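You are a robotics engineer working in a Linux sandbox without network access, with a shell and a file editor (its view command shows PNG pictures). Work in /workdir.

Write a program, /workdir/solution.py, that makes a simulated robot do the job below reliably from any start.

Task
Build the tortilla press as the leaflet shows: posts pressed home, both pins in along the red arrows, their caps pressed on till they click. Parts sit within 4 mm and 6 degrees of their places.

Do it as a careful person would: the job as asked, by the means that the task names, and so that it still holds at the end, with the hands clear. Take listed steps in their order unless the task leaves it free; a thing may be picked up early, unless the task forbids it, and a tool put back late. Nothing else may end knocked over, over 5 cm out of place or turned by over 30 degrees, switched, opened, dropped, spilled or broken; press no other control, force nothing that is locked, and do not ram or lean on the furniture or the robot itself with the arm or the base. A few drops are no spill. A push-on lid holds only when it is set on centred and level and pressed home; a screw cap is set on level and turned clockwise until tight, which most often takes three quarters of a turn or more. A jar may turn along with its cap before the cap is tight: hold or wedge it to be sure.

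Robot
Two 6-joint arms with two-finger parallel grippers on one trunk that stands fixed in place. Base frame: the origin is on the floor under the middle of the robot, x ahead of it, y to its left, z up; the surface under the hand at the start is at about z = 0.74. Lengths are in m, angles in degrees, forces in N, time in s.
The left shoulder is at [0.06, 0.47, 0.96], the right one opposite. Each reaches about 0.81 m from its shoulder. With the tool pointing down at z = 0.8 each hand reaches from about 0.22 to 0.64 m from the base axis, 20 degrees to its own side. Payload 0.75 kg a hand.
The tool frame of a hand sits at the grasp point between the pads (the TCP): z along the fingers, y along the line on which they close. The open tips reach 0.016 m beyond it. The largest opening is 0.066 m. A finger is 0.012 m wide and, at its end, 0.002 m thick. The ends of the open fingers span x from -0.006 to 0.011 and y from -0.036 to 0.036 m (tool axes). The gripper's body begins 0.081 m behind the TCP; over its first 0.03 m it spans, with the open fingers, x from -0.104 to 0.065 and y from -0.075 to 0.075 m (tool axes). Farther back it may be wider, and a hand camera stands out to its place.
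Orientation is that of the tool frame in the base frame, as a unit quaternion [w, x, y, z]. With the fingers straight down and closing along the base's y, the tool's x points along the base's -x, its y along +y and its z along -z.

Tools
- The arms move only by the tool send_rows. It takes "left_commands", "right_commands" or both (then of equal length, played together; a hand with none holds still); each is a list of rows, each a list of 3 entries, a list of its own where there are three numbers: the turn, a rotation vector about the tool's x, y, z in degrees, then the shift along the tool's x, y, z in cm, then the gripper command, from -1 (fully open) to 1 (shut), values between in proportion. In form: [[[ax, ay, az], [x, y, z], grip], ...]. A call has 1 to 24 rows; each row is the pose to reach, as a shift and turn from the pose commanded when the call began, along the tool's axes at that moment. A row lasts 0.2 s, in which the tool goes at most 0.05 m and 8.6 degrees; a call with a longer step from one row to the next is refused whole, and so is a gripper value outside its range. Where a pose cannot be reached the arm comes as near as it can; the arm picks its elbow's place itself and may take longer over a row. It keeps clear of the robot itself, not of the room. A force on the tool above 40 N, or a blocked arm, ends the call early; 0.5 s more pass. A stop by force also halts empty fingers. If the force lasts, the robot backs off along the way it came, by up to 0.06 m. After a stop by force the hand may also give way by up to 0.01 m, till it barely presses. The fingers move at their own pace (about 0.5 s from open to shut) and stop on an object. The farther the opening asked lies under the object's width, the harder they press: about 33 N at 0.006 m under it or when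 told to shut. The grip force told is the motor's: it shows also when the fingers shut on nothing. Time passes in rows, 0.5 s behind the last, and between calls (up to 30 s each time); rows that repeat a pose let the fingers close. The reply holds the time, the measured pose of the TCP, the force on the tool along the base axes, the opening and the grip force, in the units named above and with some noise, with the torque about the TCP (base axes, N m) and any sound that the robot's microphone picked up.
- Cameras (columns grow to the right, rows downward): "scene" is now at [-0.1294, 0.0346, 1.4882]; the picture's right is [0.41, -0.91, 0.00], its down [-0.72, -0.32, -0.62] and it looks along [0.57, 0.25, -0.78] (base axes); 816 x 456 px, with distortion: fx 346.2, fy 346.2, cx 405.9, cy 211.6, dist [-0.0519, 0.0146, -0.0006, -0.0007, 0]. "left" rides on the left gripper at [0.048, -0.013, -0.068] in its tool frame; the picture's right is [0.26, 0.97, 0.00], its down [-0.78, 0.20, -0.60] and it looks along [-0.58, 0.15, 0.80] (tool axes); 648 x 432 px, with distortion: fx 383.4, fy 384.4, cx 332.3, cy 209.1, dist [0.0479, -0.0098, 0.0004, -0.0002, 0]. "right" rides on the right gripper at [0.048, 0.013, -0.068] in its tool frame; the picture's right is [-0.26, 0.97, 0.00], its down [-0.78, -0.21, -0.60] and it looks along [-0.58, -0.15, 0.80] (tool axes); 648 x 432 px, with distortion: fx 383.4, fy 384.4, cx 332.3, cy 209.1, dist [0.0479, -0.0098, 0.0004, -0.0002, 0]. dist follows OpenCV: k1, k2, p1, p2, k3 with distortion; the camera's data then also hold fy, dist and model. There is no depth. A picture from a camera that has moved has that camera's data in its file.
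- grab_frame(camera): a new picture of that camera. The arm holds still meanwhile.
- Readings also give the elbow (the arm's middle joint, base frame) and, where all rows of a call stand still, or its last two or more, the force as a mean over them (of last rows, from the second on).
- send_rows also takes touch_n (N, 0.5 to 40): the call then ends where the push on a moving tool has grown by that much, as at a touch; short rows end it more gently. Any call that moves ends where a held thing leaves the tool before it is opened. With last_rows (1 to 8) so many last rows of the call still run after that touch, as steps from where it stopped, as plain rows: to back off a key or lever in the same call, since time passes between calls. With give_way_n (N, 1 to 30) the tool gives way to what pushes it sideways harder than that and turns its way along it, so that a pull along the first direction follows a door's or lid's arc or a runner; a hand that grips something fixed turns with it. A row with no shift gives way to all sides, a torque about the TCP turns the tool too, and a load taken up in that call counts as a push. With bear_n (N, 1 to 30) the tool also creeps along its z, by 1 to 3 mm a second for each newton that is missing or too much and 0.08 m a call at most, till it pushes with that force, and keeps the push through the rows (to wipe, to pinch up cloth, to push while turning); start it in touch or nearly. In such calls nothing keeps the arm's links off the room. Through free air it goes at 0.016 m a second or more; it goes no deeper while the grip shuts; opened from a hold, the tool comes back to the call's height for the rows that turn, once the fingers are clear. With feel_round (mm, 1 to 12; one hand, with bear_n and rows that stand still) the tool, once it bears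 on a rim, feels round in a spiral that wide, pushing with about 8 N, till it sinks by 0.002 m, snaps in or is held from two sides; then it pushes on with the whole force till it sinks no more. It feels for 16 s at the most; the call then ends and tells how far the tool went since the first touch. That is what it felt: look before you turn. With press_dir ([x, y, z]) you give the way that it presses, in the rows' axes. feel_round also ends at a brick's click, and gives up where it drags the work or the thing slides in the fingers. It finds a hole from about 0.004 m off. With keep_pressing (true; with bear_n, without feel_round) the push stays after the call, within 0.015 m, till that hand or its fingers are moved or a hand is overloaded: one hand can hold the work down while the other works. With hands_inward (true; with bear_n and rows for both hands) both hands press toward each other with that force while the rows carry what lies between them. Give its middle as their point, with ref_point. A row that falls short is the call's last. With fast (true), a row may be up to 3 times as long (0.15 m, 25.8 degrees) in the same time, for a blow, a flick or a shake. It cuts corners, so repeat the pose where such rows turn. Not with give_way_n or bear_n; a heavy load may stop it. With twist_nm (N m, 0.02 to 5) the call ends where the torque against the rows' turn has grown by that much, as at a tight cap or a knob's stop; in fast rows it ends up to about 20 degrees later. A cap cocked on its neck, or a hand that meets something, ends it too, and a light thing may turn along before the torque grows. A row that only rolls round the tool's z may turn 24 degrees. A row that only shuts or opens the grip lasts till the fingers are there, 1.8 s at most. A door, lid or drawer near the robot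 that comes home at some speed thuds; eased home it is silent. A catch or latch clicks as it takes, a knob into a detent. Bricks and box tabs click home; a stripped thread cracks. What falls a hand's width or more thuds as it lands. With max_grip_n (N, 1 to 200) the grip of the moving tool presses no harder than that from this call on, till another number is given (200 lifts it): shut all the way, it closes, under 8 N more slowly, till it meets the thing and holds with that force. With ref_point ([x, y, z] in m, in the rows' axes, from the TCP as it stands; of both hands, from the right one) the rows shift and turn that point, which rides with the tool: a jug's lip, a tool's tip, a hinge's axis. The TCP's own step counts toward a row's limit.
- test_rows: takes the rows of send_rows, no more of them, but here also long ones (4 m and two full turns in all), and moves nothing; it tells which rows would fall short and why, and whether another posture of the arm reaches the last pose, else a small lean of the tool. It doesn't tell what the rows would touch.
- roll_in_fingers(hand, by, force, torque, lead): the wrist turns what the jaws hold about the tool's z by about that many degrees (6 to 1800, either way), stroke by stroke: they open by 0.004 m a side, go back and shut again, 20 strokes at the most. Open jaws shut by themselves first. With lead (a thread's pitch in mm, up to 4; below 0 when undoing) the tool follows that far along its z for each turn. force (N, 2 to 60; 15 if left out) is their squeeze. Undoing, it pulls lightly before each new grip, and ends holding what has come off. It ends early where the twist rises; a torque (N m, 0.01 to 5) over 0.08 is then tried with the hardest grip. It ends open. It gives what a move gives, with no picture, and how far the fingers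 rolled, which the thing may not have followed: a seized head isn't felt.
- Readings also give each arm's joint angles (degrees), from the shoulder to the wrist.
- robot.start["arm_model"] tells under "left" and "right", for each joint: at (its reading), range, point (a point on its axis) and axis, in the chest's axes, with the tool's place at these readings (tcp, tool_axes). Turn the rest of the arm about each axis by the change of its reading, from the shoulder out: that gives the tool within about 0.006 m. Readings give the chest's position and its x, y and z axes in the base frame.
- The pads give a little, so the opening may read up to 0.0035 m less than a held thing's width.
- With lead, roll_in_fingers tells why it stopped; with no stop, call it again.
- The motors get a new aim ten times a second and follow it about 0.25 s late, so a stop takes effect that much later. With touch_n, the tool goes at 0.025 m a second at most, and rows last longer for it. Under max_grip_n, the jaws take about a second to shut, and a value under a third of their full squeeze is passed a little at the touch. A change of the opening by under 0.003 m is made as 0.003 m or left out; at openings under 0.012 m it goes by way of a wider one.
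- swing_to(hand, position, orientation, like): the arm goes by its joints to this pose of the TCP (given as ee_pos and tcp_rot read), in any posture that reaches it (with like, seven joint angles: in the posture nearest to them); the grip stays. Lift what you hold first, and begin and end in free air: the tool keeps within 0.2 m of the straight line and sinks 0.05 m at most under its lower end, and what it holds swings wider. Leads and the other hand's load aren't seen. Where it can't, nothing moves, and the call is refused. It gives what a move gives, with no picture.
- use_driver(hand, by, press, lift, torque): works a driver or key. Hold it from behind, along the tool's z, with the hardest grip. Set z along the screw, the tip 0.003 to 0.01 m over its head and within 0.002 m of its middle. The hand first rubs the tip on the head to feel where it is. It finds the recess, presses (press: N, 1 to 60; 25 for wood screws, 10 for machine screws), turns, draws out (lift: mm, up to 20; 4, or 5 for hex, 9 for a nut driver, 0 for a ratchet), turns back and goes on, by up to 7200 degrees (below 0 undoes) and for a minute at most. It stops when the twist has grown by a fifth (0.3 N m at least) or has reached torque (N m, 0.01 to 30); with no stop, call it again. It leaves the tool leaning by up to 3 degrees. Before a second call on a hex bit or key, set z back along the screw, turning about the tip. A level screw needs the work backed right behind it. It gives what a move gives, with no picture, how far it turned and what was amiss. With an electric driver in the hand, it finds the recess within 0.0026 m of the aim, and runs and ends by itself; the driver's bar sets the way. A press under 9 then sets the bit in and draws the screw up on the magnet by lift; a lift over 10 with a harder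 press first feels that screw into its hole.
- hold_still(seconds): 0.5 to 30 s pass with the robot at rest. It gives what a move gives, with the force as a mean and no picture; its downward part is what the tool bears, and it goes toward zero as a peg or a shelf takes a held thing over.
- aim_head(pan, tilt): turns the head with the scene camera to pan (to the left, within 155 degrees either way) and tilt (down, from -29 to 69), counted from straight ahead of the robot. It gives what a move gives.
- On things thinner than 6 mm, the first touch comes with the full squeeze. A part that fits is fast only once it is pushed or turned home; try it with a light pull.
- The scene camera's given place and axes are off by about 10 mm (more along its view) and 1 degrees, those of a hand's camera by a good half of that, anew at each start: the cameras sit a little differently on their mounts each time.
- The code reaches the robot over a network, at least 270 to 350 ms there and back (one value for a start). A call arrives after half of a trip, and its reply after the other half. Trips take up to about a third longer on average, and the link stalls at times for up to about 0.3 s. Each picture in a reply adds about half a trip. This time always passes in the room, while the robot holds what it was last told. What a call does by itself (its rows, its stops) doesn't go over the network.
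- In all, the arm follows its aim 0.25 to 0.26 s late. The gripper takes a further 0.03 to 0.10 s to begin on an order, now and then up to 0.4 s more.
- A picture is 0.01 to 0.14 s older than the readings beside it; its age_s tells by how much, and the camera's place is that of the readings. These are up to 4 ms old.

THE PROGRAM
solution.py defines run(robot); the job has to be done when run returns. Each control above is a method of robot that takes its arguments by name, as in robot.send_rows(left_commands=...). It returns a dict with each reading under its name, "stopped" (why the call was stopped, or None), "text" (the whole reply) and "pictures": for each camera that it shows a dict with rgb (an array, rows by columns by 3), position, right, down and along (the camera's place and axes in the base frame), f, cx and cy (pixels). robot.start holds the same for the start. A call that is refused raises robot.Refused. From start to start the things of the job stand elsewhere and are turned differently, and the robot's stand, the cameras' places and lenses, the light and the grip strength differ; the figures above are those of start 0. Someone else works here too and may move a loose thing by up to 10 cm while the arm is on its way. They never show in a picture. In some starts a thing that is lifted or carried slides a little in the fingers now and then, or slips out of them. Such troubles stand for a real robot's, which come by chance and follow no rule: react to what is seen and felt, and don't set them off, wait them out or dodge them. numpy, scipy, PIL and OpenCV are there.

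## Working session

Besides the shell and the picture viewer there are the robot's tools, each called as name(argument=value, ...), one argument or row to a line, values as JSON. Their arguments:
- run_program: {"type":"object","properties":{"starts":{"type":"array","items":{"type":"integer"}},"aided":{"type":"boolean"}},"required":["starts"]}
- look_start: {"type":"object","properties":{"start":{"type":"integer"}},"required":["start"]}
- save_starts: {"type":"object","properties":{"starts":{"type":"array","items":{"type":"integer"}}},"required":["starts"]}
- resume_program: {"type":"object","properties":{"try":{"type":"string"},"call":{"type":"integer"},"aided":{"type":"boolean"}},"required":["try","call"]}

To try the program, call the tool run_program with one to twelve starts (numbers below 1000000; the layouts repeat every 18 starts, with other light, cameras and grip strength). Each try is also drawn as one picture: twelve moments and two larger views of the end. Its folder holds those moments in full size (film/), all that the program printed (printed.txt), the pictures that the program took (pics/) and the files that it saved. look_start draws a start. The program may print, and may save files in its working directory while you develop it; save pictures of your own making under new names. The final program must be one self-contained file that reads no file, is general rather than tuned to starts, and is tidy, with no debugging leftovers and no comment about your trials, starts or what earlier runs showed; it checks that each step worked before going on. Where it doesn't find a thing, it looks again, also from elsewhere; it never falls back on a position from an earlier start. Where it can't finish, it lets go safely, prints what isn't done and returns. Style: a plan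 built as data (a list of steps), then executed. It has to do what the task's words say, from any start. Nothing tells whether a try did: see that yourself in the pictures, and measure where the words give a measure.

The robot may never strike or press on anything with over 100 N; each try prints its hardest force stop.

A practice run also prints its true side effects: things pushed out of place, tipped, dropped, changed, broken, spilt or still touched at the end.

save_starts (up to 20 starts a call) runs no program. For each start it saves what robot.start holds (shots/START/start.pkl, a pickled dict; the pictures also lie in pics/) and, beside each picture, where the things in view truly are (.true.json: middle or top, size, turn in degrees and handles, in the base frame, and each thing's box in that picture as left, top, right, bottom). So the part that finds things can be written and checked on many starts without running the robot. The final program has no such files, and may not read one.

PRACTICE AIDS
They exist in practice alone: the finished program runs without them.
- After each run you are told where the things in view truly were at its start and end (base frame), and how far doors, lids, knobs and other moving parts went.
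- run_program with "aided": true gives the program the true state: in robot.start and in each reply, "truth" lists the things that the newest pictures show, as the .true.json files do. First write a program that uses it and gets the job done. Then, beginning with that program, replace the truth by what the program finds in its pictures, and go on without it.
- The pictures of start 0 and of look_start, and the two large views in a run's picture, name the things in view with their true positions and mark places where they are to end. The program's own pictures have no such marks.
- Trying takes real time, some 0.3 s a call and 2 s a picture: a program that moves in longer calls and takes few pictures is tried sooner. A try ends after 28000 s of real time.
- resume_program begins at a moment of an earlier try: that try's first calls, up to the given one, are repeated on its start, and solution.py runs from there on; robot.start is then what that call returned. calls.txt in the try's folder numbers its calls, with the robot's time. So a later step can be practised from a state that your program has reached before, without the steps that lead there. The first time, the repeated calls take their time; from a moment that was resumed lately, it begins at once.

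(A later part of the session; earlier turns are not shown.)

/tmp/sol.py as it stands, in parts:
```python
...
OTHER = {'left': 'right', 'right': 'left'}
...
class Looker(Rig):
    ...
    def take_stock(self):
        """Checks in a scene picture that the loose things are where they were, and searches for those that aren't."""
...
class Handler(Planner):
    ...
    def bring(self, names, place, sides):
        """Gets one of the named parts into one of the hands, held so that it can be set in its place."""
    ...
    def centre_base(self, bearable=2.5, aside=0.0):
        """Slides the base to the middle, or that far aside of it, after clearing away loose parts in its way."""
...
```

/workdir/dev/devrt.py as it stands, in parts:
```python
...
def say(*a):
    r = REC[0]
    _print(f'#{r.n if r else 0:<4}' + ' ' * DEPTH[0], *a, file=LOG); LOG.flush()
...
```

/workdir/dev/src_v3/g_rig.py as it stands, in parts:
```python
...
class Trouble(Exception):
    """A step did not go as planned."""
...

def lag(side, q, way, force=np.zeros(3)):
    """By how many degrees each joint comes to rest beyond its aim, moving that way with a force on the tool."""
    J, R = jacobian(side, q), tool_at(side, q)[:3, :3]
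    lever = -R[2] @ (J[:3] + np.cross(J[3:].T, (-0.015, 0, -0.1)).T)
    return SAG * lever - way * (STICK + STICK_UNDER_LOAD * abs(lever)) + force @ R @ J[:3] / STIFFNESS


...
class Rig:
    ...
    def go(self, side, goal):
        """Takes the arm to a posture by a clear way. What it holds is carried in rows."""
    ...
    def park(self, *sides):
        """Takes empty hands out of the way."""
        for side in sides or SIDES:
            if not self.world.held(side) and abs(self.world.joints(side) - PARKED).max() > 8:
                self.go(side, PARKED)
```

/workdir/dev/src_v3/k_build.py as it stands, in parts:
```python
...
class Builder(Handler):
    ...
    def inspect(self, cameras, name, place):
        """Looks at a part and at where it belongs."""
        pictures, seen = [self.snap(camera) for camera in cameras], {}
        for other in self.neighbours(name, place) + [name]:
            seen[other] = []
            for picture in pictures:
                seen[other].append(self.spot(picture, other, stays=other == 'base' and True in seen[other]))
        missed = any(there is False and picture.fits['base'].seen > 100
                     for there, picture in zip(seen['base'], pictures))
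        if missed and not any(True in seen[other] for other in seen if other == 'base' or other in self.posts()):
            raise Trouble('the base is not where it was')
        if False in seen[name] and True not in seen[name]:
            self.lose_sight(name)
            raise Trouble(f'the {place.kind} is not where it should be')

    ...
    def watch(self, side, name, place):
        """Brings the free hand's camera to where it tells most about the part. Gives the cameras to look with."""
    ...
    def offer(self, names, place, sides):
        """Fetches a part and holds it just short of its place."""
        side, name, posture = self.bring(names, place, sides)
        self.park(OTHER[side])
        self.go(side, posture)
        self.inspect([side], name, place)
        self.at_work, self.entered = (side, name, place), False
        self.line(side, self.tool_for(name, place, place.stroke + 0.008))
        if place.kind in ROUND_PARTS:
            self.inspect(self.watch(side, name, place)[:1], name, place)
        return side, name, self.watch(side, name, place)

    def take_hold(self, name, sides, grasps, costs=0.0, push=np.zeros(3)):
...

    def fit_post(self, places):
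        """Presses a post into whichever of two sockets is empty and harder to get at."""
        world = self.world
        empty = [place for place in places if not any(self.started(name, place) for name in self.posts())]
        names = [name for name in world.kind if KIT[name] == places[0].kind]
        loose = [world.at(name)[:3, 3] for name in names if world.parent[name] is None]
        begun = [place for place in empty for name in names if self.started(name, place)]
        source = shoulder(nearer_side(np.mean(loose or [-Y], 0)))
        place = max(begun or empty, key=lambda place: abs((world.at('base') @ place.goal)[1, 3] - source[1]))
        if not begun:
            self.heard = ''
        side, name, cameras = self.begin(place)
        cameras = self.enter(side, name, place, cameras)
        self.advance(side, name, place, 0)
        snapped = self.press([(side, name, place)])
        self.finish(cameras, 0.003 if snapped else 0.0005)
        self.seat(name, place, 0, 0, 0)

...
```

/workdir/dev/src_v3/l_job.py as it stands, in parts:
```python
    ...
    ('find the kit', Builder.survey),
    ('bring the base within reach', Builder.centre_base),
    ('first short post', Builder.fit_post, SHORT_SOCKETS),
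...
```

```bash
cd /workdir && cat dev/ed.py dev/dry.py; cat dev/fake.py | head -120
```

```text
def sub(f,a,b,n=1):
    p='/workdir/src/'+f;s=open(p).read();assert s.count(a)>=1,(f,a);assert n==0 or s.count(a)==n,(f,a,s.count(a));open(p,'w').write(s.replace(a,b))
def cut(f,a,z,b):
    """replace from a up to (not including) z"""
    p='/workdir/src/'+f;s=open(p).read();assert s.count(a)==1,(f,a,s.count(a));i=s.index(a);j=s.index(z,i+len(a)) if z else len(s);open(p,'w').write(s[:i]+b+s[j:])
# dry run: ideal arms, ideal sight; tests the planning on the layouts
import pickle,json,numpy as np,sys,os,glob,types,subprocess,cv2
def load(tag):
    os.makedirs(f'/tmp/dry/{tag}',exist_ok=True);os.chdir(f'/tmp/dry/{tag}')
    src=''.join(l for f in sorted(glob.glob('/workdir/src/[a-z]_*.py')) for l in open(f) if not (l.startswith('from ') and l.rstrip().endswith('import *')))
    src+='\n'+open('/workdir/dev/devrt.py').read();open('sol.py','w').write(src)
    sys.path.insert(0,os.getcwd());import sol;return sol
class Refused(Exception): pass
def tpose(S,x):
    n=x['name'];c=np.array(x['centre']);y=x['yaw'];pose,Rz,Ry,shift=S.pose,S.Rz,S.Ry,S.shift
    if 'base' in n or 'rest' in n: return pose(None,[c[0],c[1],.74])@Rz(y)
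    if 'plate' in n: return pose(None,[c[0],c[1],.74])@Rz(y)@shift(y=-.021)
    if 'lever' in n: return pose(None,[c[0],c[1],.74])@Rz(y)@shift(y=-.1275)
    if 'post' in n: return pose(None,[c[0],c[1],.75])@Rz(y)@Ry(-90)@shift(z=-(x['size'][2]/2-.02))
class Fake:
    Refused=Refused
    def __init__(s,S,n):
        s.S=S;s.start=pickle.load(open(f'/workdir/shots/{n}/start.pkl','rb'))
        s.q={h:np.delete(s.start[h+'_joint angles'],2) for h in S.SIDES};s.op={h:.066 for h in S.SIDES};s.t=0;s.block={h:0 for h in S.SIDES}
    def reply(s):
        S=s.S;r=dict(stopped=None,text='',time=round(s.t,1),pictures={})
        for h in S.SIDES:
            T=S.tool_at(h,s.q[h]);r.update({h+'_ee_pos':T[:3,3],h+'_tcp_rot':np.roll(S.Rotation.from_matrix(T[:3,:3]).as_quat(),1),h+'_joint angles':np.insert(s.q[h],2,0),h+'_opening':round(s.op[h],4),h+'_finger_force':0,h+'_ft_force':[0,0,0],h+'_ft_torque':[0,0,0]})
        return r
    def send_rows(s,**k):
        S=s.S
        for h in S.SIDES:
            T=S.tool_at(h,s.q[h]);rows=k.get(h+'_commands',[]);assert len(rows)<=24;L=T
            for a,p,g in rows:
                P=T@S.twist(np.r_[np.array(p)/100,np.radians(a)]);d,e=S.gap(L,P);L=P;assert d<=.05 and e<=8.6,(d,e)
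                c=S.joints_near(h,P,s.q[h]);assert np.isfinite(c).all()
                if ((c<S.LOWEST-1)|(c>S.HIGHEST+1)).any(): S.say('LIMIT',h,c.round())
                s.heavy(h,c);s.q[h]=c;o=(1-g)/2*.066
                if o>s.block[h]+.002: s.block[h]=0
                s.op[h]=max(o,s.block[h]);s.t+=.2
        s.t+=.85;return s.reply()
    def heavy(s,h,c):
        S=s.S;b=S.REC[0].b
        if b and b.arms[h].weight>3 and c[1]<s.q[h][1]-.3 and S.burden(h,c,5)>10.6 and S.tool_at(h,c)[2,3]>.79: S.say('HEAVY',h,c.round(),S.burden(h,c,5))
    def swing_to(s,hand,position,orientation,like): s.q[hand]=np.delete(like,2);s.t+=2.5;return s.reply()
    def hold_still(s,seconds): s.t+=seconds;return s.reply()
    def aim_head(s,pan,tilt): s.t+=1;return s.reply()
    def grab_frame(s,camera): s.t+=.6;s.pics+=1;return dict(pictures={},text='')
    pics=0
def setup(S,n):
    fake=Fake(S,n%18);B=S.Builder;S.lag=lambda *a,**k:np.zeros(6)
    d=glob.glob(f'/workdir/runs/00[78]_start{n%18+18}')[0]
    def snap(self,camera):
        self.call('grab_frame',camera=camera);return types.SimpleNamespace(camera=camera+' camera',fits={})
    def spot(self,p,name,stays=False): p.fits[name]=types.SimpleNamespace(share=1,seen=100);return True
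    def survey(self):
        self.park();w=self.world
        k,dd=next((k,r['pictures']['scene']) for k,(c,_,r,*_) in enumerate(pickle.load(open(d+'/log.pkl','rb'))) if k==5);dd['rgb']=(cv2.imread(d+f'/v{k:04d}.jpg')[:,:,::-1]/1.3).astype(np.uint8);p=S.Picture(dd);w.head=p.told;self.map_room(p)
        things={(x['name'],tuple(x['centre'])):x for x in pickle.load(open(d+'/truth.pkl','rb'))}
        for c in ('scene','left','right'):
            for x in json.load(open(f'/workdir/shots/{n%18}/pics/000_{c}.true.json'))['things']:
                same=[y for y in things.values() if y['name']==x['name']]
                if len(same)<1+('post' in x['name']) and all(np.linalg.norm(np.subtract(y['centre'],x['centre']))>.01 for y in same): things[(x['name'],tuple(x['centre']))]=x
        count={}
        for x in things.values():
            k=S.kind_of(x['name'])
            if k and k not in('pin','cap'):
                count[k]=count.get(k,0)+1;T=tpose(S,x);w.put(k+(f' {count[k]}' if 'post' in k else ''),T,S.level(T,1,1),None,k)
        for name,(k,T) in S.ON_REST.items(): w.put(name,T,S.spread(1,1),'rest',k)
        miss=[k for k in S.KIT if k not in w.kind]
        if miss: S.print('missing',miss)
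    close=B.close_on
    def close_on(self,side,name,grasp,*a,**k):
        grip=self.set_grip
        def g(sd,o,**k):
            if o==0: fake.block[sd]=grasp.widths[0]-.001
            return grip(sd,o,**k)
        self.set_grip=g
        try: return close(self,side,name,grasp,*a,**k)
        finally: del self.set_grip
    push=B.push
    def push_(self,loads,*a): self.heard+="snap";return push(self,loads,*a)
    B.snap,B.spot,B.survey,B.close_on,B.push=snap,spot,survey,close_on,push_
    S.keep=lambda b,i:pickle.dump((i,0,{k:v for k,v in b.__dict__.items() if k!='robot'}),open(f'dry{i:02d}.pkl','wb'))
    return fake
def reload(n,i):
    S=load(f'{n}x');fake=setup(S,n);_,_,d=pickle.load(open(f'/tmp/dry/{n}/dry{i:02d}.pkl','rb'))
    b=S.Builder.__new__(S.Builder);b.__dict__.update(d);b.robot=S.Rec(fake);fake.q=dict(b.world.q);return S,b
if __name__=='__main__':
    if len(sys.argv)>2 or sys.argv[1]=='all':
        from concurrent.futures import ThreadPoolExecutor
        def job(n): print(subprocess.run([sys.executable,__file__,str(n)],capture_output=True,text=True,env=dict(os.environ,OMP_NUM_THREADS='1',OPENBLAS_NUM_THREADS='1')).stdout.strip(),flush=True)
        list(ThreadPoolExecutor(2).map(job,range(18) if sys.argv[1]=='all' else sys.argv[1:]))
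    else:
        n=int(sys.argv[1]);S=load(n);fake=setup(S,n);S.TRIES=2;S.PLAN[0]=(S.PLAN[0][0],S.Builder.survey);S.Builder.lay_down_and_forget=lambda s:None;out=[];S._print=lambda *a,**k:print(*a,**k) if k else out.append(' '.join(map(str,a)))
        S.run(fake);t=open('log.txt').read();b=S.REC[0].b
        print(n,f't={fake.t:.0f} calls={S.REC[0].n} pics={fake.pics}',t.split()[-1],'base',S.mm(b.world.at('base'))[[0,1,5]].round(),*[f'{k}={t.count(v)}' for k,v in dict(slide='close_on left base',slide_r='close_on right base',down='> set_down',air='> pass_over',drag='> draw_in',blind='take_view False',limit='LIMIT',heavy='HEAVY',haul='> haul_in',lac='> centre_base 1 ').items() if t.count(v)],'|',' | '.join(o[:110] if not 'Traceback' in o and 'File' not in o else o for o in out))
def real(run,i):
    f=glob.glob(f'/workdir/runs/{run}/state{i:02d}_*.pkl')[0];n=int(run.split('start')[1])
    S=load(f'{n}r');fake=setup(S,n)
    b,_=S.restore(S.Rec(fake),dict(state=pickle.load(open(f,'rb')),start=fake.start));fake.q=dict(b.world.q)
    for s,a in b.arms.items(): a.aim=b.world.q[s].copy();a.drift*=0;fake.op[s]=a.opening
    return S,b
# a kinematic stand-in for the robot: no pictures of its own
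import pickle,json,numpy as np,sys,os
class Refused(Exception): pass
class Fake:
    Refused=Refused
    def __init__(s,S,n):
        s.S=S;s.start=pickle.load(open(f'/workdir/shots/{n}/start.pkl','rb'));t={}
        for c in ('scene','left','right'):
            for x in json.load(open(f'/workdir/shots/{n}/pics/000_{c}.true.json'))['things']: t[(x['name'],tuple(x['centre']))]=x
        s.start['truth']=list(t.values());s.q={h:np.delete(s.start[h+'_joint angles'],2) for h in S.SIDES};s.cmd=dict(s.q);s.op={h:.066 for h in S.SIDES};s.t=0
        s.mount={h:S.inv(S.tool_at(h,s.q[h]))@S.Picture(s.start['pictures'][h]).told for h in S.SIDES}
    def reply(s):
        S=s.S;r=dict(stopped=None,text='',time=round(s.t,1),pictures={})
        for h in S.SIDES:
            T=S.tool_at(h,s.q[h]);r.update({h+'_ee_pos':T[:3,3],h+'_tcp_rot':np.roll(S.Rotation.from_matrix(T[:3,:3]).as_quat(),1),h+'_joint angles':np.insert(s.q[h],2,0),h+'_opening':s.op[h],h+'_finger_force':0,h+'_ft_force':[0,0,0],h+'_ft_torque':[0,0,0]})
        return r
    def to(s,h,c):
        S=s.S;s.cmd[h]=c;hi=c+S.lag(h,c,-np.ones(6));lo=c+S.lag(h,c,np.ones(6));s.q[h]=np.clip(s.q[h],lo,hi)
    def send_rows(s,**k):
        S=s.S
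        for h in S.SIDES:
            T=S.tool_at(h,s.cmd[h]);rows=k.get(h+'_commands',[]);assert len(rows)<=24;L=T
            for a,p,g in rows:
                P=T@S.twist(np.r_[np.array(p)/100,np.radians(a)]);d,e=S.gap(L,P);L=P;assert d<=.05 and e<=8.6
                c=S.joints_near(h,P,s.cmd[h]);assert np.isfinite(c).all();s.to(h,c);s.op[h]=max((1-g)/2*.066,0.0);s.t+=.2
        s.t+=.85;return s.reply()
    def swing_to(s,hand,position,orientation,like): s.to(hand,np.delete(like,2));s.t+=2;return s.reply()
    def hold_still(s,seconds): s.t+=seconds;return s.reply()
    def aim_head(s,pan,tilt): s.t+=1;return s.reply()
    def grab_frame(s,camera):
        d=dict(s.start['pictures'][camera]);s.t+=.6
        if camera!='scene':
            T=s.S.tool_at(camera,s.q[camera])@s.mount[camera];d.update(position=T[:3,3],right=T[:3,0],down=T[:3,1],along=T[:3,2])
        return dict(pictures={camera:d},text='')
if __name__=='__main__':
    os.makedirs('/tmp/fk',exist_ok=True);os.chdir('/tmp/fk');sys.path.insert(0,'/workdir');import solution as S
    S.Rig.spot=lambda self,p,n:True
    for n in sys.argv[1:]: S.run(Fake(S,int(n)))
```

```bash
cd /workdir && python3 - <<'E'
import sys;sys.path.insert(0,'/workdir/dev');from ed import *
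sub('g_rig.py','''def lag(side''','''class Unseen(Trouble):
    """A part doesn't show where it should be."""


def lag(side''')
sub('k_build.py',"raise Trouble(f'the {place.kind} is not where it should be')","raise Unseen(f'the {place.kind} is not where it should be')")
sub('k_build.py','''        """Fetches a part and holds it just short of its place."""
        side, name, posture = self.bring(names, place, sides)
        self.park(OTHER[side])
        self.go(side, posture)
        self.inspect([side], name, place)
''','''        """Fetches a part and holds it just short of its place.

        Wood hardly shows against wood: where the hand's own camera misses the part, the other hand's has its say."""
        side, name, posture = self.bring(names, place, sides)
        self.park(OTHER[side])
        self.go(side, posture)
        try:
            self.inspect([side], name, place)
        except Unseen:
            self.inspect(self.watch(side, name, place), name, place)
''')
sub('k_build.py','''    def fit_post(self, places):''','''    def fetch_base(self):
        """Looks where the base now is and brings it to where both hands reach all round it."""
        self.take_stock()
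        self.centre_base()

    def fit_post(self, places):''')
sub('l_job.py',"Builder.centre_base)","Builder.fetch_base)")
E
python3 dev/dry.py 15 16 && ./build.sh dev/devrt.py
```

```text
15 t=935 calls=546 pics=176 cpu=44 base [386.  42.  94.] slide=2 down=3 air=3 | #546 The press is built.
16 t=924 calls=539 pics=176 cpu=55 base [390.  81.  78.] slide=3 down=1 air=4 drag=1 | #539 The press is built.
3105 solution.py
```

run_program(
  starts=[231,232,238,239,240,241,243,245,249,250,267,268],
  aided=true,
)

```text
start 231: the program ran to its end; ended at 1224 s after 661 calls; force stops 0; side effects: none; picture: runs/031_start231/film.png
truly, at the start (base frame, m): tortilla press base middle [0.492, 0.063, 0.757], turned 98.0 degrees; press plate middle [0.489, 0.279, 0.761], turned -88.0 degrees; lever middle [0.478, 0.464, 0.751], turned -86.0 degrees; steel pin middle [0.352, -0.126, 0.757], turned 18.0 degrees; steel pin middle [0.306, -0.141, 0.757], turned 18.0 degrees; short post middle [0.514, -0.127, 0.75], turned 172.0 degrees; short post middle [0.495, -0.264, 0.75], turned -92.0 degrees; tall post middle [0.617, -0.255, 0.75], turned 128.0 degrees; tall post middle [0.411, -0.356, 0.75], turned -134.0 degrees; red cap middle [0.381, -0.215, 0.756], turned 18.0 degrees; red cap middle [0.336, -0.23, 0.756], turned 18.0 degrees; pin rest middle [0.338, -0.158, 0.748], turned -72.0 degrees
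truly, at the end (base frame, m): tortilla press base middle [0.377, 0.036, 0.757], turned 90.0 degrees; press plate middle [0.355, 0.036, 0.795], turned 90.0 degrees; lever middle [0.362, 0.036, 0.827], turned 90.0 degrees; steel pin middle [0.489, 0.037, 0.826], turned 0.0 degrees; steel pin middle [0.264, 0.035, 0.804], turned -180.0 degrees; short post middle [0.265, 0.007, 0.788], turned -90.0 degrees; short post middle [0.265, 0.065, 0.788], turned -90.0 degrees; tall post middle [0.489, 0.007, 0.799], turned -90.0 degrees; tall post middle [0.489, 0.065, 0.799], turned -90.0 degrees; red cap middle [0.264, 0.085, 0.804], turned -180.0 degrees; red cap middle [0.489, 0.087, 0.826], turned -180.0 degrees
#661 The press is built.

start 232: the program ran to its end; ended at 1318 s after 679 calls; force stops 0; side effects: none; picture: runs/031_start232/film.png
truly, at the start (base frame, m): tortilla press base middle [0.402, 0.14, 0.757], turned 90.0 degrees; press plate middle [0.451, 0.35, 0.761], turned -86.0 degrees; lever middle [0.353, 0.522, 0.751], turned -77.0 degrees; steel pin middle [0.396, -0.087, 0.757], turned -15.0 degrees; steel pin middle [0.349, -0.074, 0.757], turned -15.0 degrees; short post middle [0.535, -0.019, 0.75], turned -42.0 degrees; short post middle [0.549, -0.164, 0.75], turned 124.0 degrees; tall post middle [0.254, -0.047, 0.75], turned -100.0 degrees; tall post middle [0.433, -0.257, 0.75], turned 161.0 degrees; red cap middle [0.371, -0.178, 0.756], turned -15.0 degrees; red cap middle [0.325, -0.165, 0.756], turned -15.0 degrees; pin rest middle [0.366, -0.106, 0.748], turned -105.0 degrees
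truly, at the end (base frame, m): tortilla press base middle [0.393, 0.065, 0.757], turned 75.0 degrees; press plate middle [0.373, 0.071, 0.795], turned 75.0 degrees; lever middle [0.379, 0.069, 0.827], turned 75.0 degrees; steel pin middle [0.285, 0.094, 0.804], turned -15.0 degrees; steel pin middle [0.502, 0.037, 0.826], turned -15.0 degrees; short post middle [0.293, 0.122, 0.788], turned -105.0 degrees; short post middle [0.278, 0.066, 0.788], turned -105.0 degrees; tall post middle [0.509, 0.064, 0.799], turned -105.0 degrees; tall post middle [0.494, 0.008, 0.799], turned -105.0 degrees; red cap middle [0.298, 0.142, 0.804], turned -15.0 degrees; red cap middle [0.515, 0.085, 0.826], turned -15.0 degrees
#259 second tall post: the tall post lies otherwise than expected
#679 The press is built.

start 238: the program ran to its end; ended at 1330 s after 727 calls; force stops 0; side effects: none; picture: runs/031_start238/film.png
truly, at the start (base frame, m): tortilla press base middle [0.42, -0.069, 0.757], turned -89.0 degrees; press plate middle [0.418, 0.137, 0.761], turned -82.0 degrees; lever middle [0.415, 0.313, 0.751], turned -77.0 degrees; steel pin middle [0.288, -0.318, 0.757], turned 5.0 degrees; steel pin middle [0.24, -0.323, 0.757], turned 5.0 degrees; short post middle [0.401, -0.259, 0.75], turned -74.0 degrees; short post middle [0.563, -0.38, 0.75], turned -147.0 degrees; tall post middle [0.493, -0.225, 0.75], turned -7.0 degrees; tall post middle [0.416, -0.407, 0.75], turned -109.0 degrees; red cap middle [0.296, -0.412, 0.756], turned 5.0 degrees; red cap middle [0.249, -0.416, 0.756], turned 5.0 degrees; pin rest middle [0.267, -0.346, 0.748], turned -85.0 degrees
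truly, at the end (base frame, m): tortilla press base middle [0.375, 0.007, 0.757], turned -89.0 degrees; press plate middle [0.396, 0.007, 0.795], turned -89.0 degrees; lever middle [0.391, 0.006, 0.827], turned -89.0 degrees; steel pin middle [0.488, 0.008, 0.804], turned -179.0 degrees; steel pin middle [0.264, 0.004, 0.826], turned 1.0 degrees; short post middle [0.487, 0.038, 0.788], turned -89.0 degrees; short post middle [0.488, -0.02, 0.788], turned -89.0 degrees; tall post middle [0.263, 0.034, 0.799], turned -89.0 degrees; tall post middle [0.264, -0.024, 0.799], turned -89.0 degrees; red cap middle [0.488, -0.042, 0.804], turned 1.0 degrees; red cap middle [0.264, -0.046, 0.826], turned -180.0 degrees; pin rest middle [0.265, -0.347, 0.748], turned -85.0 degrees
#727 The press is built.

start 239: the program ran to its end; ended at 1217 s after 621 calls; force stops 0; side effects: none; picture: runs/031_start239/film.png
truly, at the start (base frame, m): tortilla press base middle [0.45, 0.079, 0.757], turned -96.0 degrees; press plate middle [0.451, 0.285, 0.761], turned -90.0 degrees; lever middle [0.433, 0.479, 0.751], turned -75.0 degrees; steel pin middle [0.341, -0.129, 0.757], turned -3.0 degrees; steel pin middle [0.293, -0.126, 0.757], turned -3.0 degrees; short post middle [0.285, -0.343, 0.75], turned 122.0 degrees; short post middle [0.527, -0.165, 0.75], turned -59.0 degrees; tall post middle [0.649, -0.152, 0.75], turned -164.0 degrees; tall post middle [0.484, -0.074, 0.75], turned -153.0 degrees; red cap middle [0.336, -0.223, 0.756], turned -3.0 degrees; red cap middle [0.288, -0.22, 0.756], turned -3.0 degrees; pin rest middle [0.316, -0.154, 0.748], turned -93.0 degrees; leaflet middle [0.74, 0.125, 0.873], turned -96.0 degrees
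truly, at the end (base frame, m): tortilla press base middle [0.373, 0.023, 0.757], turned -100.0 degrees; press plate middle [0.394, 0.021, 0.795], turned -100.0 degrees; lever middle [0.389, 0.021, 0.827], turned -99.0 degrees; steel pin middle [0.483, 0.004, 0.804], turned -10.0 degrees; steel pin middle [0.263, 0.041, 0.826], turned 171.0 degrees; short post middle [0.488, 0.033, 0.788], turned -100.0 degrees; short post middle [0.479, -0.024, 0.788], turned -99.0 degrees; tall post middle [0.258, 0.013, 0.799], turned -99.0 degrees; tall post middle [0.268, 0.07, 0.799], turned -100.0 degrees; red cap middle [0.475, -0.045, 0.804], turned -10.0 degrees; red cap middle [0.255, -0.008, 0.826], turned 171.0 degrees
#621 The press is built.

start 240: the program ran to its end; ended at 1286 s after 664 calls; force stops 0; side effects: none; picture: runs/031_start240/film.png
truly, at the start (base frame, m): tortilla press base middle [0.455, 0.037, 0.757], turned -97.0 degrees; press plate middle [0.526, 0.259, 0.761], turned -101.0 degrees; lever middle [0.41, 0.452, 0.751], turned -77.0 degrees; steel pin middle [0.409, -0.197, 0.757], turned 9.0 degrees; steel pin middle [0.361, -0.205, 0.757], turned 9.0 degrees; short post middle [0.27, -0.108, 0.75], turned 88.0 degrees; short post middle [0.585, -0.149, 0.75], turned -158.0 degrees; tall post middle [0.269, 0.012, 0.75], turned -142.0 degrees; tall post middle [0.5, -0.142, 0.75], turned 71.0 degrees; red cap middle [0.424, -0.29, 0.756], turned 9.0 degrees; red cap middle [0.377, -0.298, 0.756], turned 9.0 degrees; pin rest middle [0.39, -0.227, 0.748], turned -81.0 degrees
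truly, at the end (base frame, m): tortilla press base middle [0.374, 0.023, 0.757], turned -86.0 degrees; press plate middle [0.395, 0.026, 0.795], turned -86.0 degrees; lever middle [0.388, 0.025, 0.827], turned -85.0 degrees; steel pin middle [0.262, 0.014, 0.826], turned -176.0 degrees; steel pin middle [0.486, 0.032, 0.804], turned 4.0 degrees; short post middle [0.483, 0.061, 0.788], turned -85.0 degrees; short post middle [0.488, 0.003, 0.788], turned -86.0 degrees; tall post middle [0.265, -0.014, 0.799], turned 95.0 degrees; tall post middle [0.26, 0.044, 0.799], turned -86.0 degrees; red cap middle [0.266, -0.036, 0.826], turned 5.0 degrees; red cap middle [0.489, -0.018, 0.804], turned 4.0 degrees; pin rest middle [0.389, -0.228, 0.748], turned -80.0 degrees
#216 second tall post: the tall post lies otherwise than expected
#664 The press is built.

start 241: the program ran to its end; ended at 1301 s after 672 calls; force stops 0; side effects: none; picture: runs/031_start241/film.png
truly, at the start (base frame, m): tortilla press base middle [0.442, -0.034, 0.757], turned -101.0 degrees; press plate middle [0.512, 0.202, 0.761], turned -90.0 degrees; lever middle [0.459, 0.385, 0.751], turned -95.0 degrees; steel pin middle [0.487, -0.229, 0.757], turned 10.0 degrees; steel pin middle [0.439, -0.238, 0.757], turned 10.0 degrees; short post middle [0.294, -0.401, 0.75], turned -114.0 degrees; short post middle [0.586, -0.216, 0.75], turned 24.0 degrees; tall post middle [0.338, -0.274, 0.75], turned 59.0 degrees; tall post middle [0.639, -0.405, 0.75], turned 161.0 degrees; red cap middle [0.504, -0.322, 0.756], turned 10.0 degrees; red cap middle [0.456, -0.33, 0.756], turned 10.0 degrees; pin rest middle [0.468, -0.259, 0.748], turned -80.0 degrees
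truly, at the end (base frame, m): tortilla press base middle [0.37, -0.006, 0.757], turned -94.0 degrees; press plate middle [0.391, -0.006, 0.795], turned -95.0 degrees; lever middle [0.385, -0.007, 0.827], turned -94.0 degrees; steel pin middle [0.481, -0.014, 0.804], turned -5.0 degrees; steel pin middle [0.258, 0.001, 0.826], turned -4.0 degrees; short post middle [0.484, 0.014, 0.788], turned -94.0 degrees; short post middle [0.48, -0.043, 0.788], turned -94.0 degrees; tall post middle [0.261, 0.031, 0.799], turned -95.0 degrees; tall post middle [0.256, -0.027, 0.799], turned 86.0 degrees; red cap middle [0.255, -0.049, 0.826], turned 176.0 degrees; red cap middle [0.477, -0.064, 0.804], turned -4.0 degrees
#66 first short post: the short post slipped out of the right hand
#74 first short post: the short post is not where it was
#672 The press is built.

start 243: the program ran to its end; ended at 1328 s after 701 calls; force stops 1, the hardest at 40 N; side effects: none; picture: runs/031_start243/film.png
truly, at the start (base frame, m): tortilla press base middle [0.526, -0.047, 0.757], turned 89.0 degrees; press plate middle [0.452, 0.201, 0.761], turned 94.0 degrees; lever middle [0.573, 0.355, 0.751], turned -88.0 degrees; steel pin middle [0.342, -0.244, 0.757], turned -1.0 degrees; steel pin middle [0.294, -0.244, 0.757], turned -1.0 degrees; short post middle [0.464, -0.196, 0.75], turned 55.0 degrees; short post middle [0.633, -0.203, 0.75], turned -107.0 degrees; tall post middle [0.542, -0.198, 0.75], turned 57.0 degrees; tall post middle [0.562, -0.377, 0.75], turned 89.0 degrees; red cap middle [0.341, -0.338, 0.756], turned -1.0 degrees; red cap middle [0.293, -0.338, 0.756], turned -1.0 degrees; pin rest middle [0.318, -0.27, 0.748], turned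 -91.0 degrees
truly, at the end (base frame, m): tortilla press base middle [0.373, -0.001, 0.757], turned 73.0 degrees; press plate middle [0.352, 0.006, 0.795], turned 74.0 degrees; lever middle [0.358, 0.003, 0.827], turned 73.0 degrees; steel pin middle [0.481, -0.032, 0.826], turned -16.0 degrees; steel pin middle [0.265, 0.032, 0.804], turned 164.0 degrees; short post middle [0.274, 0.059, 0.788], turned -107.0 degrees; short post middle [0.257, 0.004, 0.788], turned -107.0 degrees; tall post middle [0.489, -0.005, 0.799], turned -107.0 degrees; tall post middle [0.472, -0.06, 0.799], turned -107.0 degrees; red cap middle [0.495, 0.016, 0.826], turned 164.0 degrees; red cap middle [0.279, 0.08, 0.804], turned -16.0 degrees; pin rest middle [0.317, -0.271, 0.748], turned -90.0 degrees
#189 first tall post: the base is not where it was
#262 plate: the plate lies otherwise than expected
#482 lever pin: the pin slipped out of the right hand
#634 lever cap: the cap did not click
#701 The press is built.

start 245: the program ran to its end; ended at 1302 s after 673 calls; force stops 0; side effects: none; picture: runs/031_start245/film.png
truly, at the start (base frame, m): tortilla press base middle [0.512, 0.029, 0.757], turned -93.0 degrees; press plate middle [0.571, 0.23, 0.761], turned -90.0 degrees; lever middle [0.579, 0.423, 0.751], turned 120.0 degrees; steel pin middle [0.469, -0.21, 0.757], turned -8.0 degrees; steel pin middle [0.421, -0.203, 0.757], turned -8.0 degrees; short post middle [0.393, -0.103, 0.75], turned -15.0 degrees; short post middle [0.553, -0.336, 0.75], turned 144.0 degrees; tall post middle [0.685, -0.131, 0.75], turned 54.0 degrees; tall post middle [0.668, -0.224, 0.75], turned 7.0 degrees; red cap middle [0.455, -0.303, 0.756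], turned -8.0 degrees; red cap middle [0.408, -0.296, 0.756], turned -8.0 degrees; pin rest middle [0.442, -0.233, 0.748], turned -98.0 degrees
truly, at the end (base frame, m): tortilla press base middle [0.424, 0.012, 0.757], turned -80.0 degrees; press plate middle [0.445, 0.016, 0.795], turned -80.0 degrees; lever middle [0.439, 0.015, 0.827], turned -80.0 degrees; steel pin middle [0.535, 0.031, 0.804], turned 10.0 degrees; steel pin middle [0.314, -0.009, 0.826], turned 10.0 degrees; short post middle [0.529, 0.06, 0.788], turned -80.0 degrees; short post middle [0.54, 0.003, 0.788], turned -80.0 degrees; tall post middle [0.319, -0.037, 0.799], turned -80.0 degrees; tall post middle [0.309, 0.02, 0.799], turned -80.0 degrees; red cap middle [0.323, -0.058, 0.826], turned 10.0 degrees; red cap middle [0.544, -0.019, 0.804], turned 10.0 degrees
#673 The press is built.

start 249: the program ran to its end; ended at 1383 s after 722 calls; force stops 0; side effects: none; picture: runs/031_start249/film.png
truly, at the start (base frame, m): tortilla press base middle [0.492, 0.063, 0.757], turned 98.0 degrees; press plate middle [0.489, 0.279, 0.761], turned -88.0 degrees; lever middle [0.478, 0.464, 0.751], turned -86.0 degrees; steel pin middle [0.352, -0.126, 0.757], turned 18.0 degrees; steel pin middle [0.306, -0.141, 0.757], turned 18.0 degrees; short post middle [0.514, -0.127, 0.75], turned 172.0 degrees; short post middle [0.495, -0.264, 0.75], turned -92.0 degrees; tall post middle [0.617, -0.255, 0.75], turned 128.0 degrees; tall post middle [0.411, -0.356, 0.75], turned -134.0 degrees; red cap middle [0.381, -0.215, 0.756], turned 18.0 degrees; red cap middle [0.336, -0.23, 0.756], turned 18.0 degrees; pin rest middle [0.338, -0.158, 0.748], turned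 -72.0 degrees
truly, at the end (base frame, m): tortilla press base middle [0.377, 0.036, 0.757], turned 90.0 degrees; press plate middle [0.356, 0.036, 0.795], turned 91.0 degrees; lever middle [0.362, 0.036, 0.827], turned 90.0 degrees; steel pin middle [0.489, 0.037, 0.826], turned -180.0 degrees; steel pin middle [0.264, 0.035, 0.804], turned -180.0 degrees; short post middle [0.265, 0.006, 0.788], turned -90.0 degrees; short post middle [0.265, 0.064, 0.788], turned -90.0 degrees; tall post middle [0.489, 0.008, 0.799], turned 90.0 degrees; tall post middle [0.489, 0.065, 0.799], turned -90.0 degrees; red cap middle [0.489, 0.087, 0.826], turned 0.0 degrees; red cap middle [0.264, 0.085, 0.804], turned -180.0 degrees
#658 lever cap: the cap did not click
#722 The press is built.

start 250: the program ran to its end; ended at 1339 s after 708 calls; force stops 0; side effects: none; picture: runs/031_start250/film.png
truly, at the start (base frame, m): tortilla press base middle [0.402, 0.14, 0.757], turned 90.0 degrees; press plate middle [0.451, 0.35, 0.761], turned -86.0 degrees; lever middle [0.353, 0.522, 0.751], turned -77.0 degrees; steel pin middle [0.396, -0.087, 0.757], turned -15.0 degrees; steel pin middle [0.349, -0.074, 0.757], turned -15.0 degrees; short post middle [0.535, -0.019, 0.75], turned -42.0 degrees; short post middle [0.549, -0.164, 0.75], turned 124.0 degrees; tall post middle [0.254, -0.047, 0.75], turned -100.0 degrees; tall post middle [0.433, -0.257, 0.75], turned 161.0 degrees; red cap middle [0.371, -0.178, 0.756], turned -15.0 degrees; red cap middle [0.325, -0.165, 0.756], turned -15.0 degrees; pin rest middle [0.366, -0.106, 0.748], turned -105.0 degrees
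truly, at the end (base frame, m): tortilla press base middle [0.373, 0.071, 0.757], turned 76.0 degrees; press plate middle [0.352, 0.077, 0.795], turned 76.0 degrees; lever middle [0.358, 0.076, 0.827], turned 77.0 degrees; steel pin middle [0.482, 0.045, 0.826], turned 167.0 degrees; steel pin middle [0.263, 0.097, 0.804], turned -14.0 degrees; short post middle [0.257, 0.069, 0.788], turned 76.0 degrees; short post middle [0.27, 0.126, 0.788], turned -103.0 degrees; tall post middle [0.475, 0.017, 0.799], turned -104.0 degrees; tall post middle [0.488, 0.073, 0.799], turned -104.0 degrees; red cap middle [0.275, 0.146, 0.804], turned -14.0 degrees; red cap middle [0.493, 0.094, 0.826], turned 167.0 degrees
#24 bring the base within reach: the short post is not where it was
#507 lever: the lever is -0.9 mm short of its place and 2.3 mm aside
#708 The press is built.

start 267: the program ran to its end; ended at 1290 s after 666 calls; force stops 0; side effects: none; picture: runs/031_start267/film.png
truly, at the start (base frame, m): tortilla press base middle [0.492, 0.063, 0.757], turned 98.0 degrees; press plate middle [0.489, 0.279, 0.761], turned -88.0 degrees; lever middle [0.478, 0.464, 0.751], turned -86.0 degrees; steel pin middle [0.352, -0.126, 0.757], turned 18.0 degrees; steel pin middle [0.306, -0.141, 0.757], turned 18.0 degrees; short post middle [0.514, -0.127, 0.75], turned 172.0 degrees; short post middle [0.495, -0.264, 0.75], turned -92.0 degrees; tall post middle [0.617, -0.255, 0.75], turned 128.0 degrees; tall post middle [0.411, -0.356, 0.75], turned -134.0 degrees; red cap middle [0.381, -0.215, 0.756], turned 18.0 degrees; red cap middle [0.336, -0.23, 0.756], turned 18.0 degrees; pin rest middle [0.338, -0.158, 0.748], turned -72.0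 degrees
truly, at the end (base frame, m): tortilla press base middle [0.394, 0.045, 0.757], turned 101.0 degrees; press plate middle [0.373, 0.043, 0.795], turned 101.0 degrees; lever middle [0.378, 0.043, 0.827], turned 101.0 degrees; steel pin middle [0.504, 0.067, 0.826], turned 11.0 degrees; steel pin middle [0.284, 0.024, 0.804], turned 11.0 degrees; short post middle [0.289, -0.004, 0.788], turned -79.0 degrees; short post middle [0.278, 0.053, 0.788], turned -79.0 degrees; tall post middle [0.509, 0.038, 0.799], turned 101.0 degrees; tall post middle [0.498, 0.095, 0.799], turned -79.0 degrees; red cap middle [0.494, 0.116, 0.826], turned 11.0 degrees; red cap middle [0.274, 0.073, 0.804], turned 11.0 degrees
#41 bring the base within reach: the base lies otherwise than expected
#666 The press is built.

start 268: the program ran to its end; ended at 1349 s after 719 calls; force stops 0; side effects: none; picture: runs/031_start268/film.png
truly, at the start (base frame, m): tortilla press base middle [0.401, 0.14, 0.757], turned 90.0 degrees; press plate middle [0.451, 0.35, 0.761], turned -86.0 degrees; lever middle [0.353, 0.522, 0.751], turned -77.0 degrees; steel pin middle [0.396, -0.087, 0.757], turned -15.0 degrees; steel pin middle [0.349, -0.074, 0.757], turned -15.0 degrees; short post middle [0.535, -0.019, 0.75], turned -42.0 degrees; short post middle [0.549, -0.164, 0.75], turned 124.0 degrees; tall post middle [0.254, -0.047, 0.75], turned -100.0 degrees; tall post middle [0.433, -0.257, 0.75], turned 161.0 degrees; red cap middle [0.371, -0.178, 0.756], turned -15.0 degrees; red cap middle [0.325, -0.165, 0.756], turned -15.0 degrees; pin rest middle [0.366, -0.106, 0.748], turned -105.0 degrees
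truly, at the end (base frame, m): tortilla press base middle [0.376, 0.073, 0.757], turned 86.0 degrees; press plate middle [0.356, 0.076, 0.795], turned 87.0 degrees; lever middle [0.361, 0.074, 0.827], turned 86.0 degrees; steel pin middle [0.265, 0.079, 0.804], turned -4.0 degrees; steel pin middle [0.488, 0.067, 0.826], turned 176.0 degrees; short post middle [0.262, 0.051, 0.788], turned -94.0 degrees; short post middle [0.266, 0.109, 0.788], turned -94.0 degrees; tall post middle [0.49, 0.095, 0.799], turned -94.0 degrees; tall post middle [0.486, 0.037, 0.799], turned -94.0 degrees; red cap middle [0.491, 0.117, 0.826], turned -4.0 degrees; red cap middle [0.268, 0.129, 0.804], turned -4.0 degrees
#719 The press is built.
```

```bash
cd /workdir && for d in runs/031_*; do echo "$d: $(grep -c ': False' $d/log.txt) falses; $(grep -h STOPPED $d/log.txt | cut -c1-120)"; done; grep -h ": False" runs/031_*/log.txt | awk '{$1="";print}' | cut -c1-60 | sed -E 's/ seen.*//; s/ [12]:/:/' | sort | uniq -c | sort -rn; cat dev/sh
```

```text
runs/031_start231: 2 falses; 
runs/031_start232: 9 falses; 
runs/031_start238: 15 falses; 
runs/031_start239: 7 falses; 
runs/031_start240: 10 falses; 
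runs/031_start241: 2 falses; #66        STOPPED stopped in row 8 (right hand): the held thing left the tool; the commanded pose is now the measured o
runs/031_start243: 16 falses; #482       STOPPED stopped in row 7 (right hand): the held thing left the tool; the commanded pose is now the measured o
#633   STOPPED stopped in row 4 (right hand): the force on the tool passed its limit at 40 N (the readings are from afte
runs/031_start245: 4 falses; 
runs/031_start249: 5 falses; 
runs/031_start250: 7 falses; 
runs/031_start267: 8 falses; 
runs/031_start268: 10 falses; 
     34  right plate: False
     13  left tall post: False
     12  right base: False
     12  left base: False
     10  left plate: False
      7  right tall post: False
      4  left pin: False
      2  right short post: False
      1  scene base: False
#!/bin/bash
# usage: sh run from to [width]
awk -v a=$2 -v b=$3 '{n=substr($1,2)+0} n>=a&&n<=b' /workdir/runs/$1/log.txt | grep -Ev '^#[0-9]+ +(scene|left|right) +[a-z 0-9]+: ' | sed -E 's/ +/ /g; s/\[ /[/g' | cut -c1-${4:-200}
```

```bash
cd /workdir && for d in runs/031_*; do grep -h "post: False\|post [12]: False\|pin [12]: False" $d/log.txt | sed -E 's/ +/ /g' | cut -c1-150 | sed "s|^|${d##*start} |"; done
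```

```text
231 #627 right tall post 2: False seen 44 sh 0.33 su 0 [-0. 0.2 0.2 -0. -0. 0.1] err [-2.4 -0.8 0.2]
232 #259 right tall post 2: False seen 143 sh 0.00 su 0 [0. 0. 0. 0. 0. 0.] err [ 9.8 52.8 -0.1]
232 #622 left pin 1: False seen 33 sh 0.51 su 0 [ 0. -0.1 0. 0. -0. -0.1] err [ 2.2 -5.7 0.9]
232 #629 left pin 1: False seen 27 sh 0.39 su 0 [-0. -0. 0.1 0. -0.1 0. ] err [ 2.1 -5.8 0.8]
238 #534 right tall post 2: False seen 78 sh 0.55 su 0 [-0. 0. 0. -0. 0.1 0.1] err [ 1.2 -0. 0.6]
238 #550 right tall post 2: False seen 80 sh 0.54 su 0 [-0.1 0.1 0.2 -0.1 0. 0.1] err [ 1.4 -0.1 0.5]
238 #687 right tall post 1: False seen 97 sh 0.52 su 0 [ 0.2 0.2 -0. 0.1 0. 0.1] err [ 0.8 -0.4 0. ]
240 #216 right tall post 2: False seen 243 sh 0.01 su 0 [-0.1 0.1 -0. -0. -0. 0. ] err [-1.7 64.1 -0.1]
241 #74 right short post 1: False seen 140 sh 0.00 su 0 [ 0. -0. 0. -0. -0. 0.] err [21.2 87.2 0. ]
243 #570 left pin 2: False seen 27 sh 0.39 su 0 [-0. -0.1 0.2 0. -0.2 -0.1] err [10. 1. 0.8]
249 #231 left tall post 2: False seen 89 sh 0.51 su 4 [ 0.2 0. -1. -0.2 -1. -0.1] err [-3.3 -2. 2.8]
249 #235 left tall post 2: False seen 93 sh 0.38 su 2 [-0.5 -0.1 -0.2 -0. -0.3 0. ] err [-3.6 -3.2 1.8]
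249 #402 left pin 1: False seen 45 sh 0.41 su 0 [ 0.2 -0. -0.2 -0. 0.2 -0. ] err [-1.4 -0.5 0.2]
250 #24 right short post 1: False seen 125 sh 0.00 su 0 [ 0. 0. 0. 0. 0. -0.] err [-45.2 39.7 -0.2]
267 #199 left tall post 1: False seen 124 sh 0.52 su 0 [-0. 0.1 0. 0.1 0.1 0. ] err [-2.8 -1.5 -0. ]
267 #203 left tall post 1: False seen 124 sh 0.52 su 0 [ 0. -0.2 0.1 0.1 0. -0. ] err [-2.1 -1.3 0.7]
267 #207 left tall post 1: False seen 124 sh 0.42 su 0 [ 0. 0. -0. -0. 0. 0.1] err [-2.6 -1.7 -0.1]
267 #215 left tall post 1: False seen 124 sh 0.42 su 0 [-0. 0. -0. -0. -0. 0.1] err [-2. -1.6 0.2]
267 #223 left tall post 1: False seen 128 sh 0.47 su 1 [-0.1 0.3 -0.1 -0.2 -0.1 -0.1] err [-1.8 -1. -0.1]
267 #285 right tall post 1: False seen 39 sh 0.53 su 0 [-0. 0. 0. -0. 0. -0.] err [-1.4 -0.8 0.2]
268 #222 left tall post 1: False seen 132 sh 0.39 su 0 [-0. 0. -0. -0. -0. 0.] err [ 2.7 -3.8 -0. ]
268 #230 left tall post 1: False seen 132 sh 0.36 su 0 [-0. 0. -0. -0. -0. -0.] err [ 2.9 -4. 0.2]
268 #235 left tall post 1: False seen 136 sh 0.45 su 0 [-0. -0.1 -0.1 0.1 -0. -0.1] err [ 2.8 -3.3 0.9]
268 #294 left tall post 2: False seen 130 sh 0.55 su 1 [-0.1 -0.2 -0.4 0. 0.1 -0.5] err [ 2.5 -4.2 0.1]
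268 #298 left tall post 2: False seen 130 sh 0.45 su 0 [ 0. -0. 0. -0. 0. -0.2] err [ 2.2 -3.5 0.7]
268 #323 left tall post 1: False seen 150 sh 0.55 su 0 [-0. 0.2 -0.2 -0. 0.1 -0. ] err [ 3. -3.8 0.2]
```

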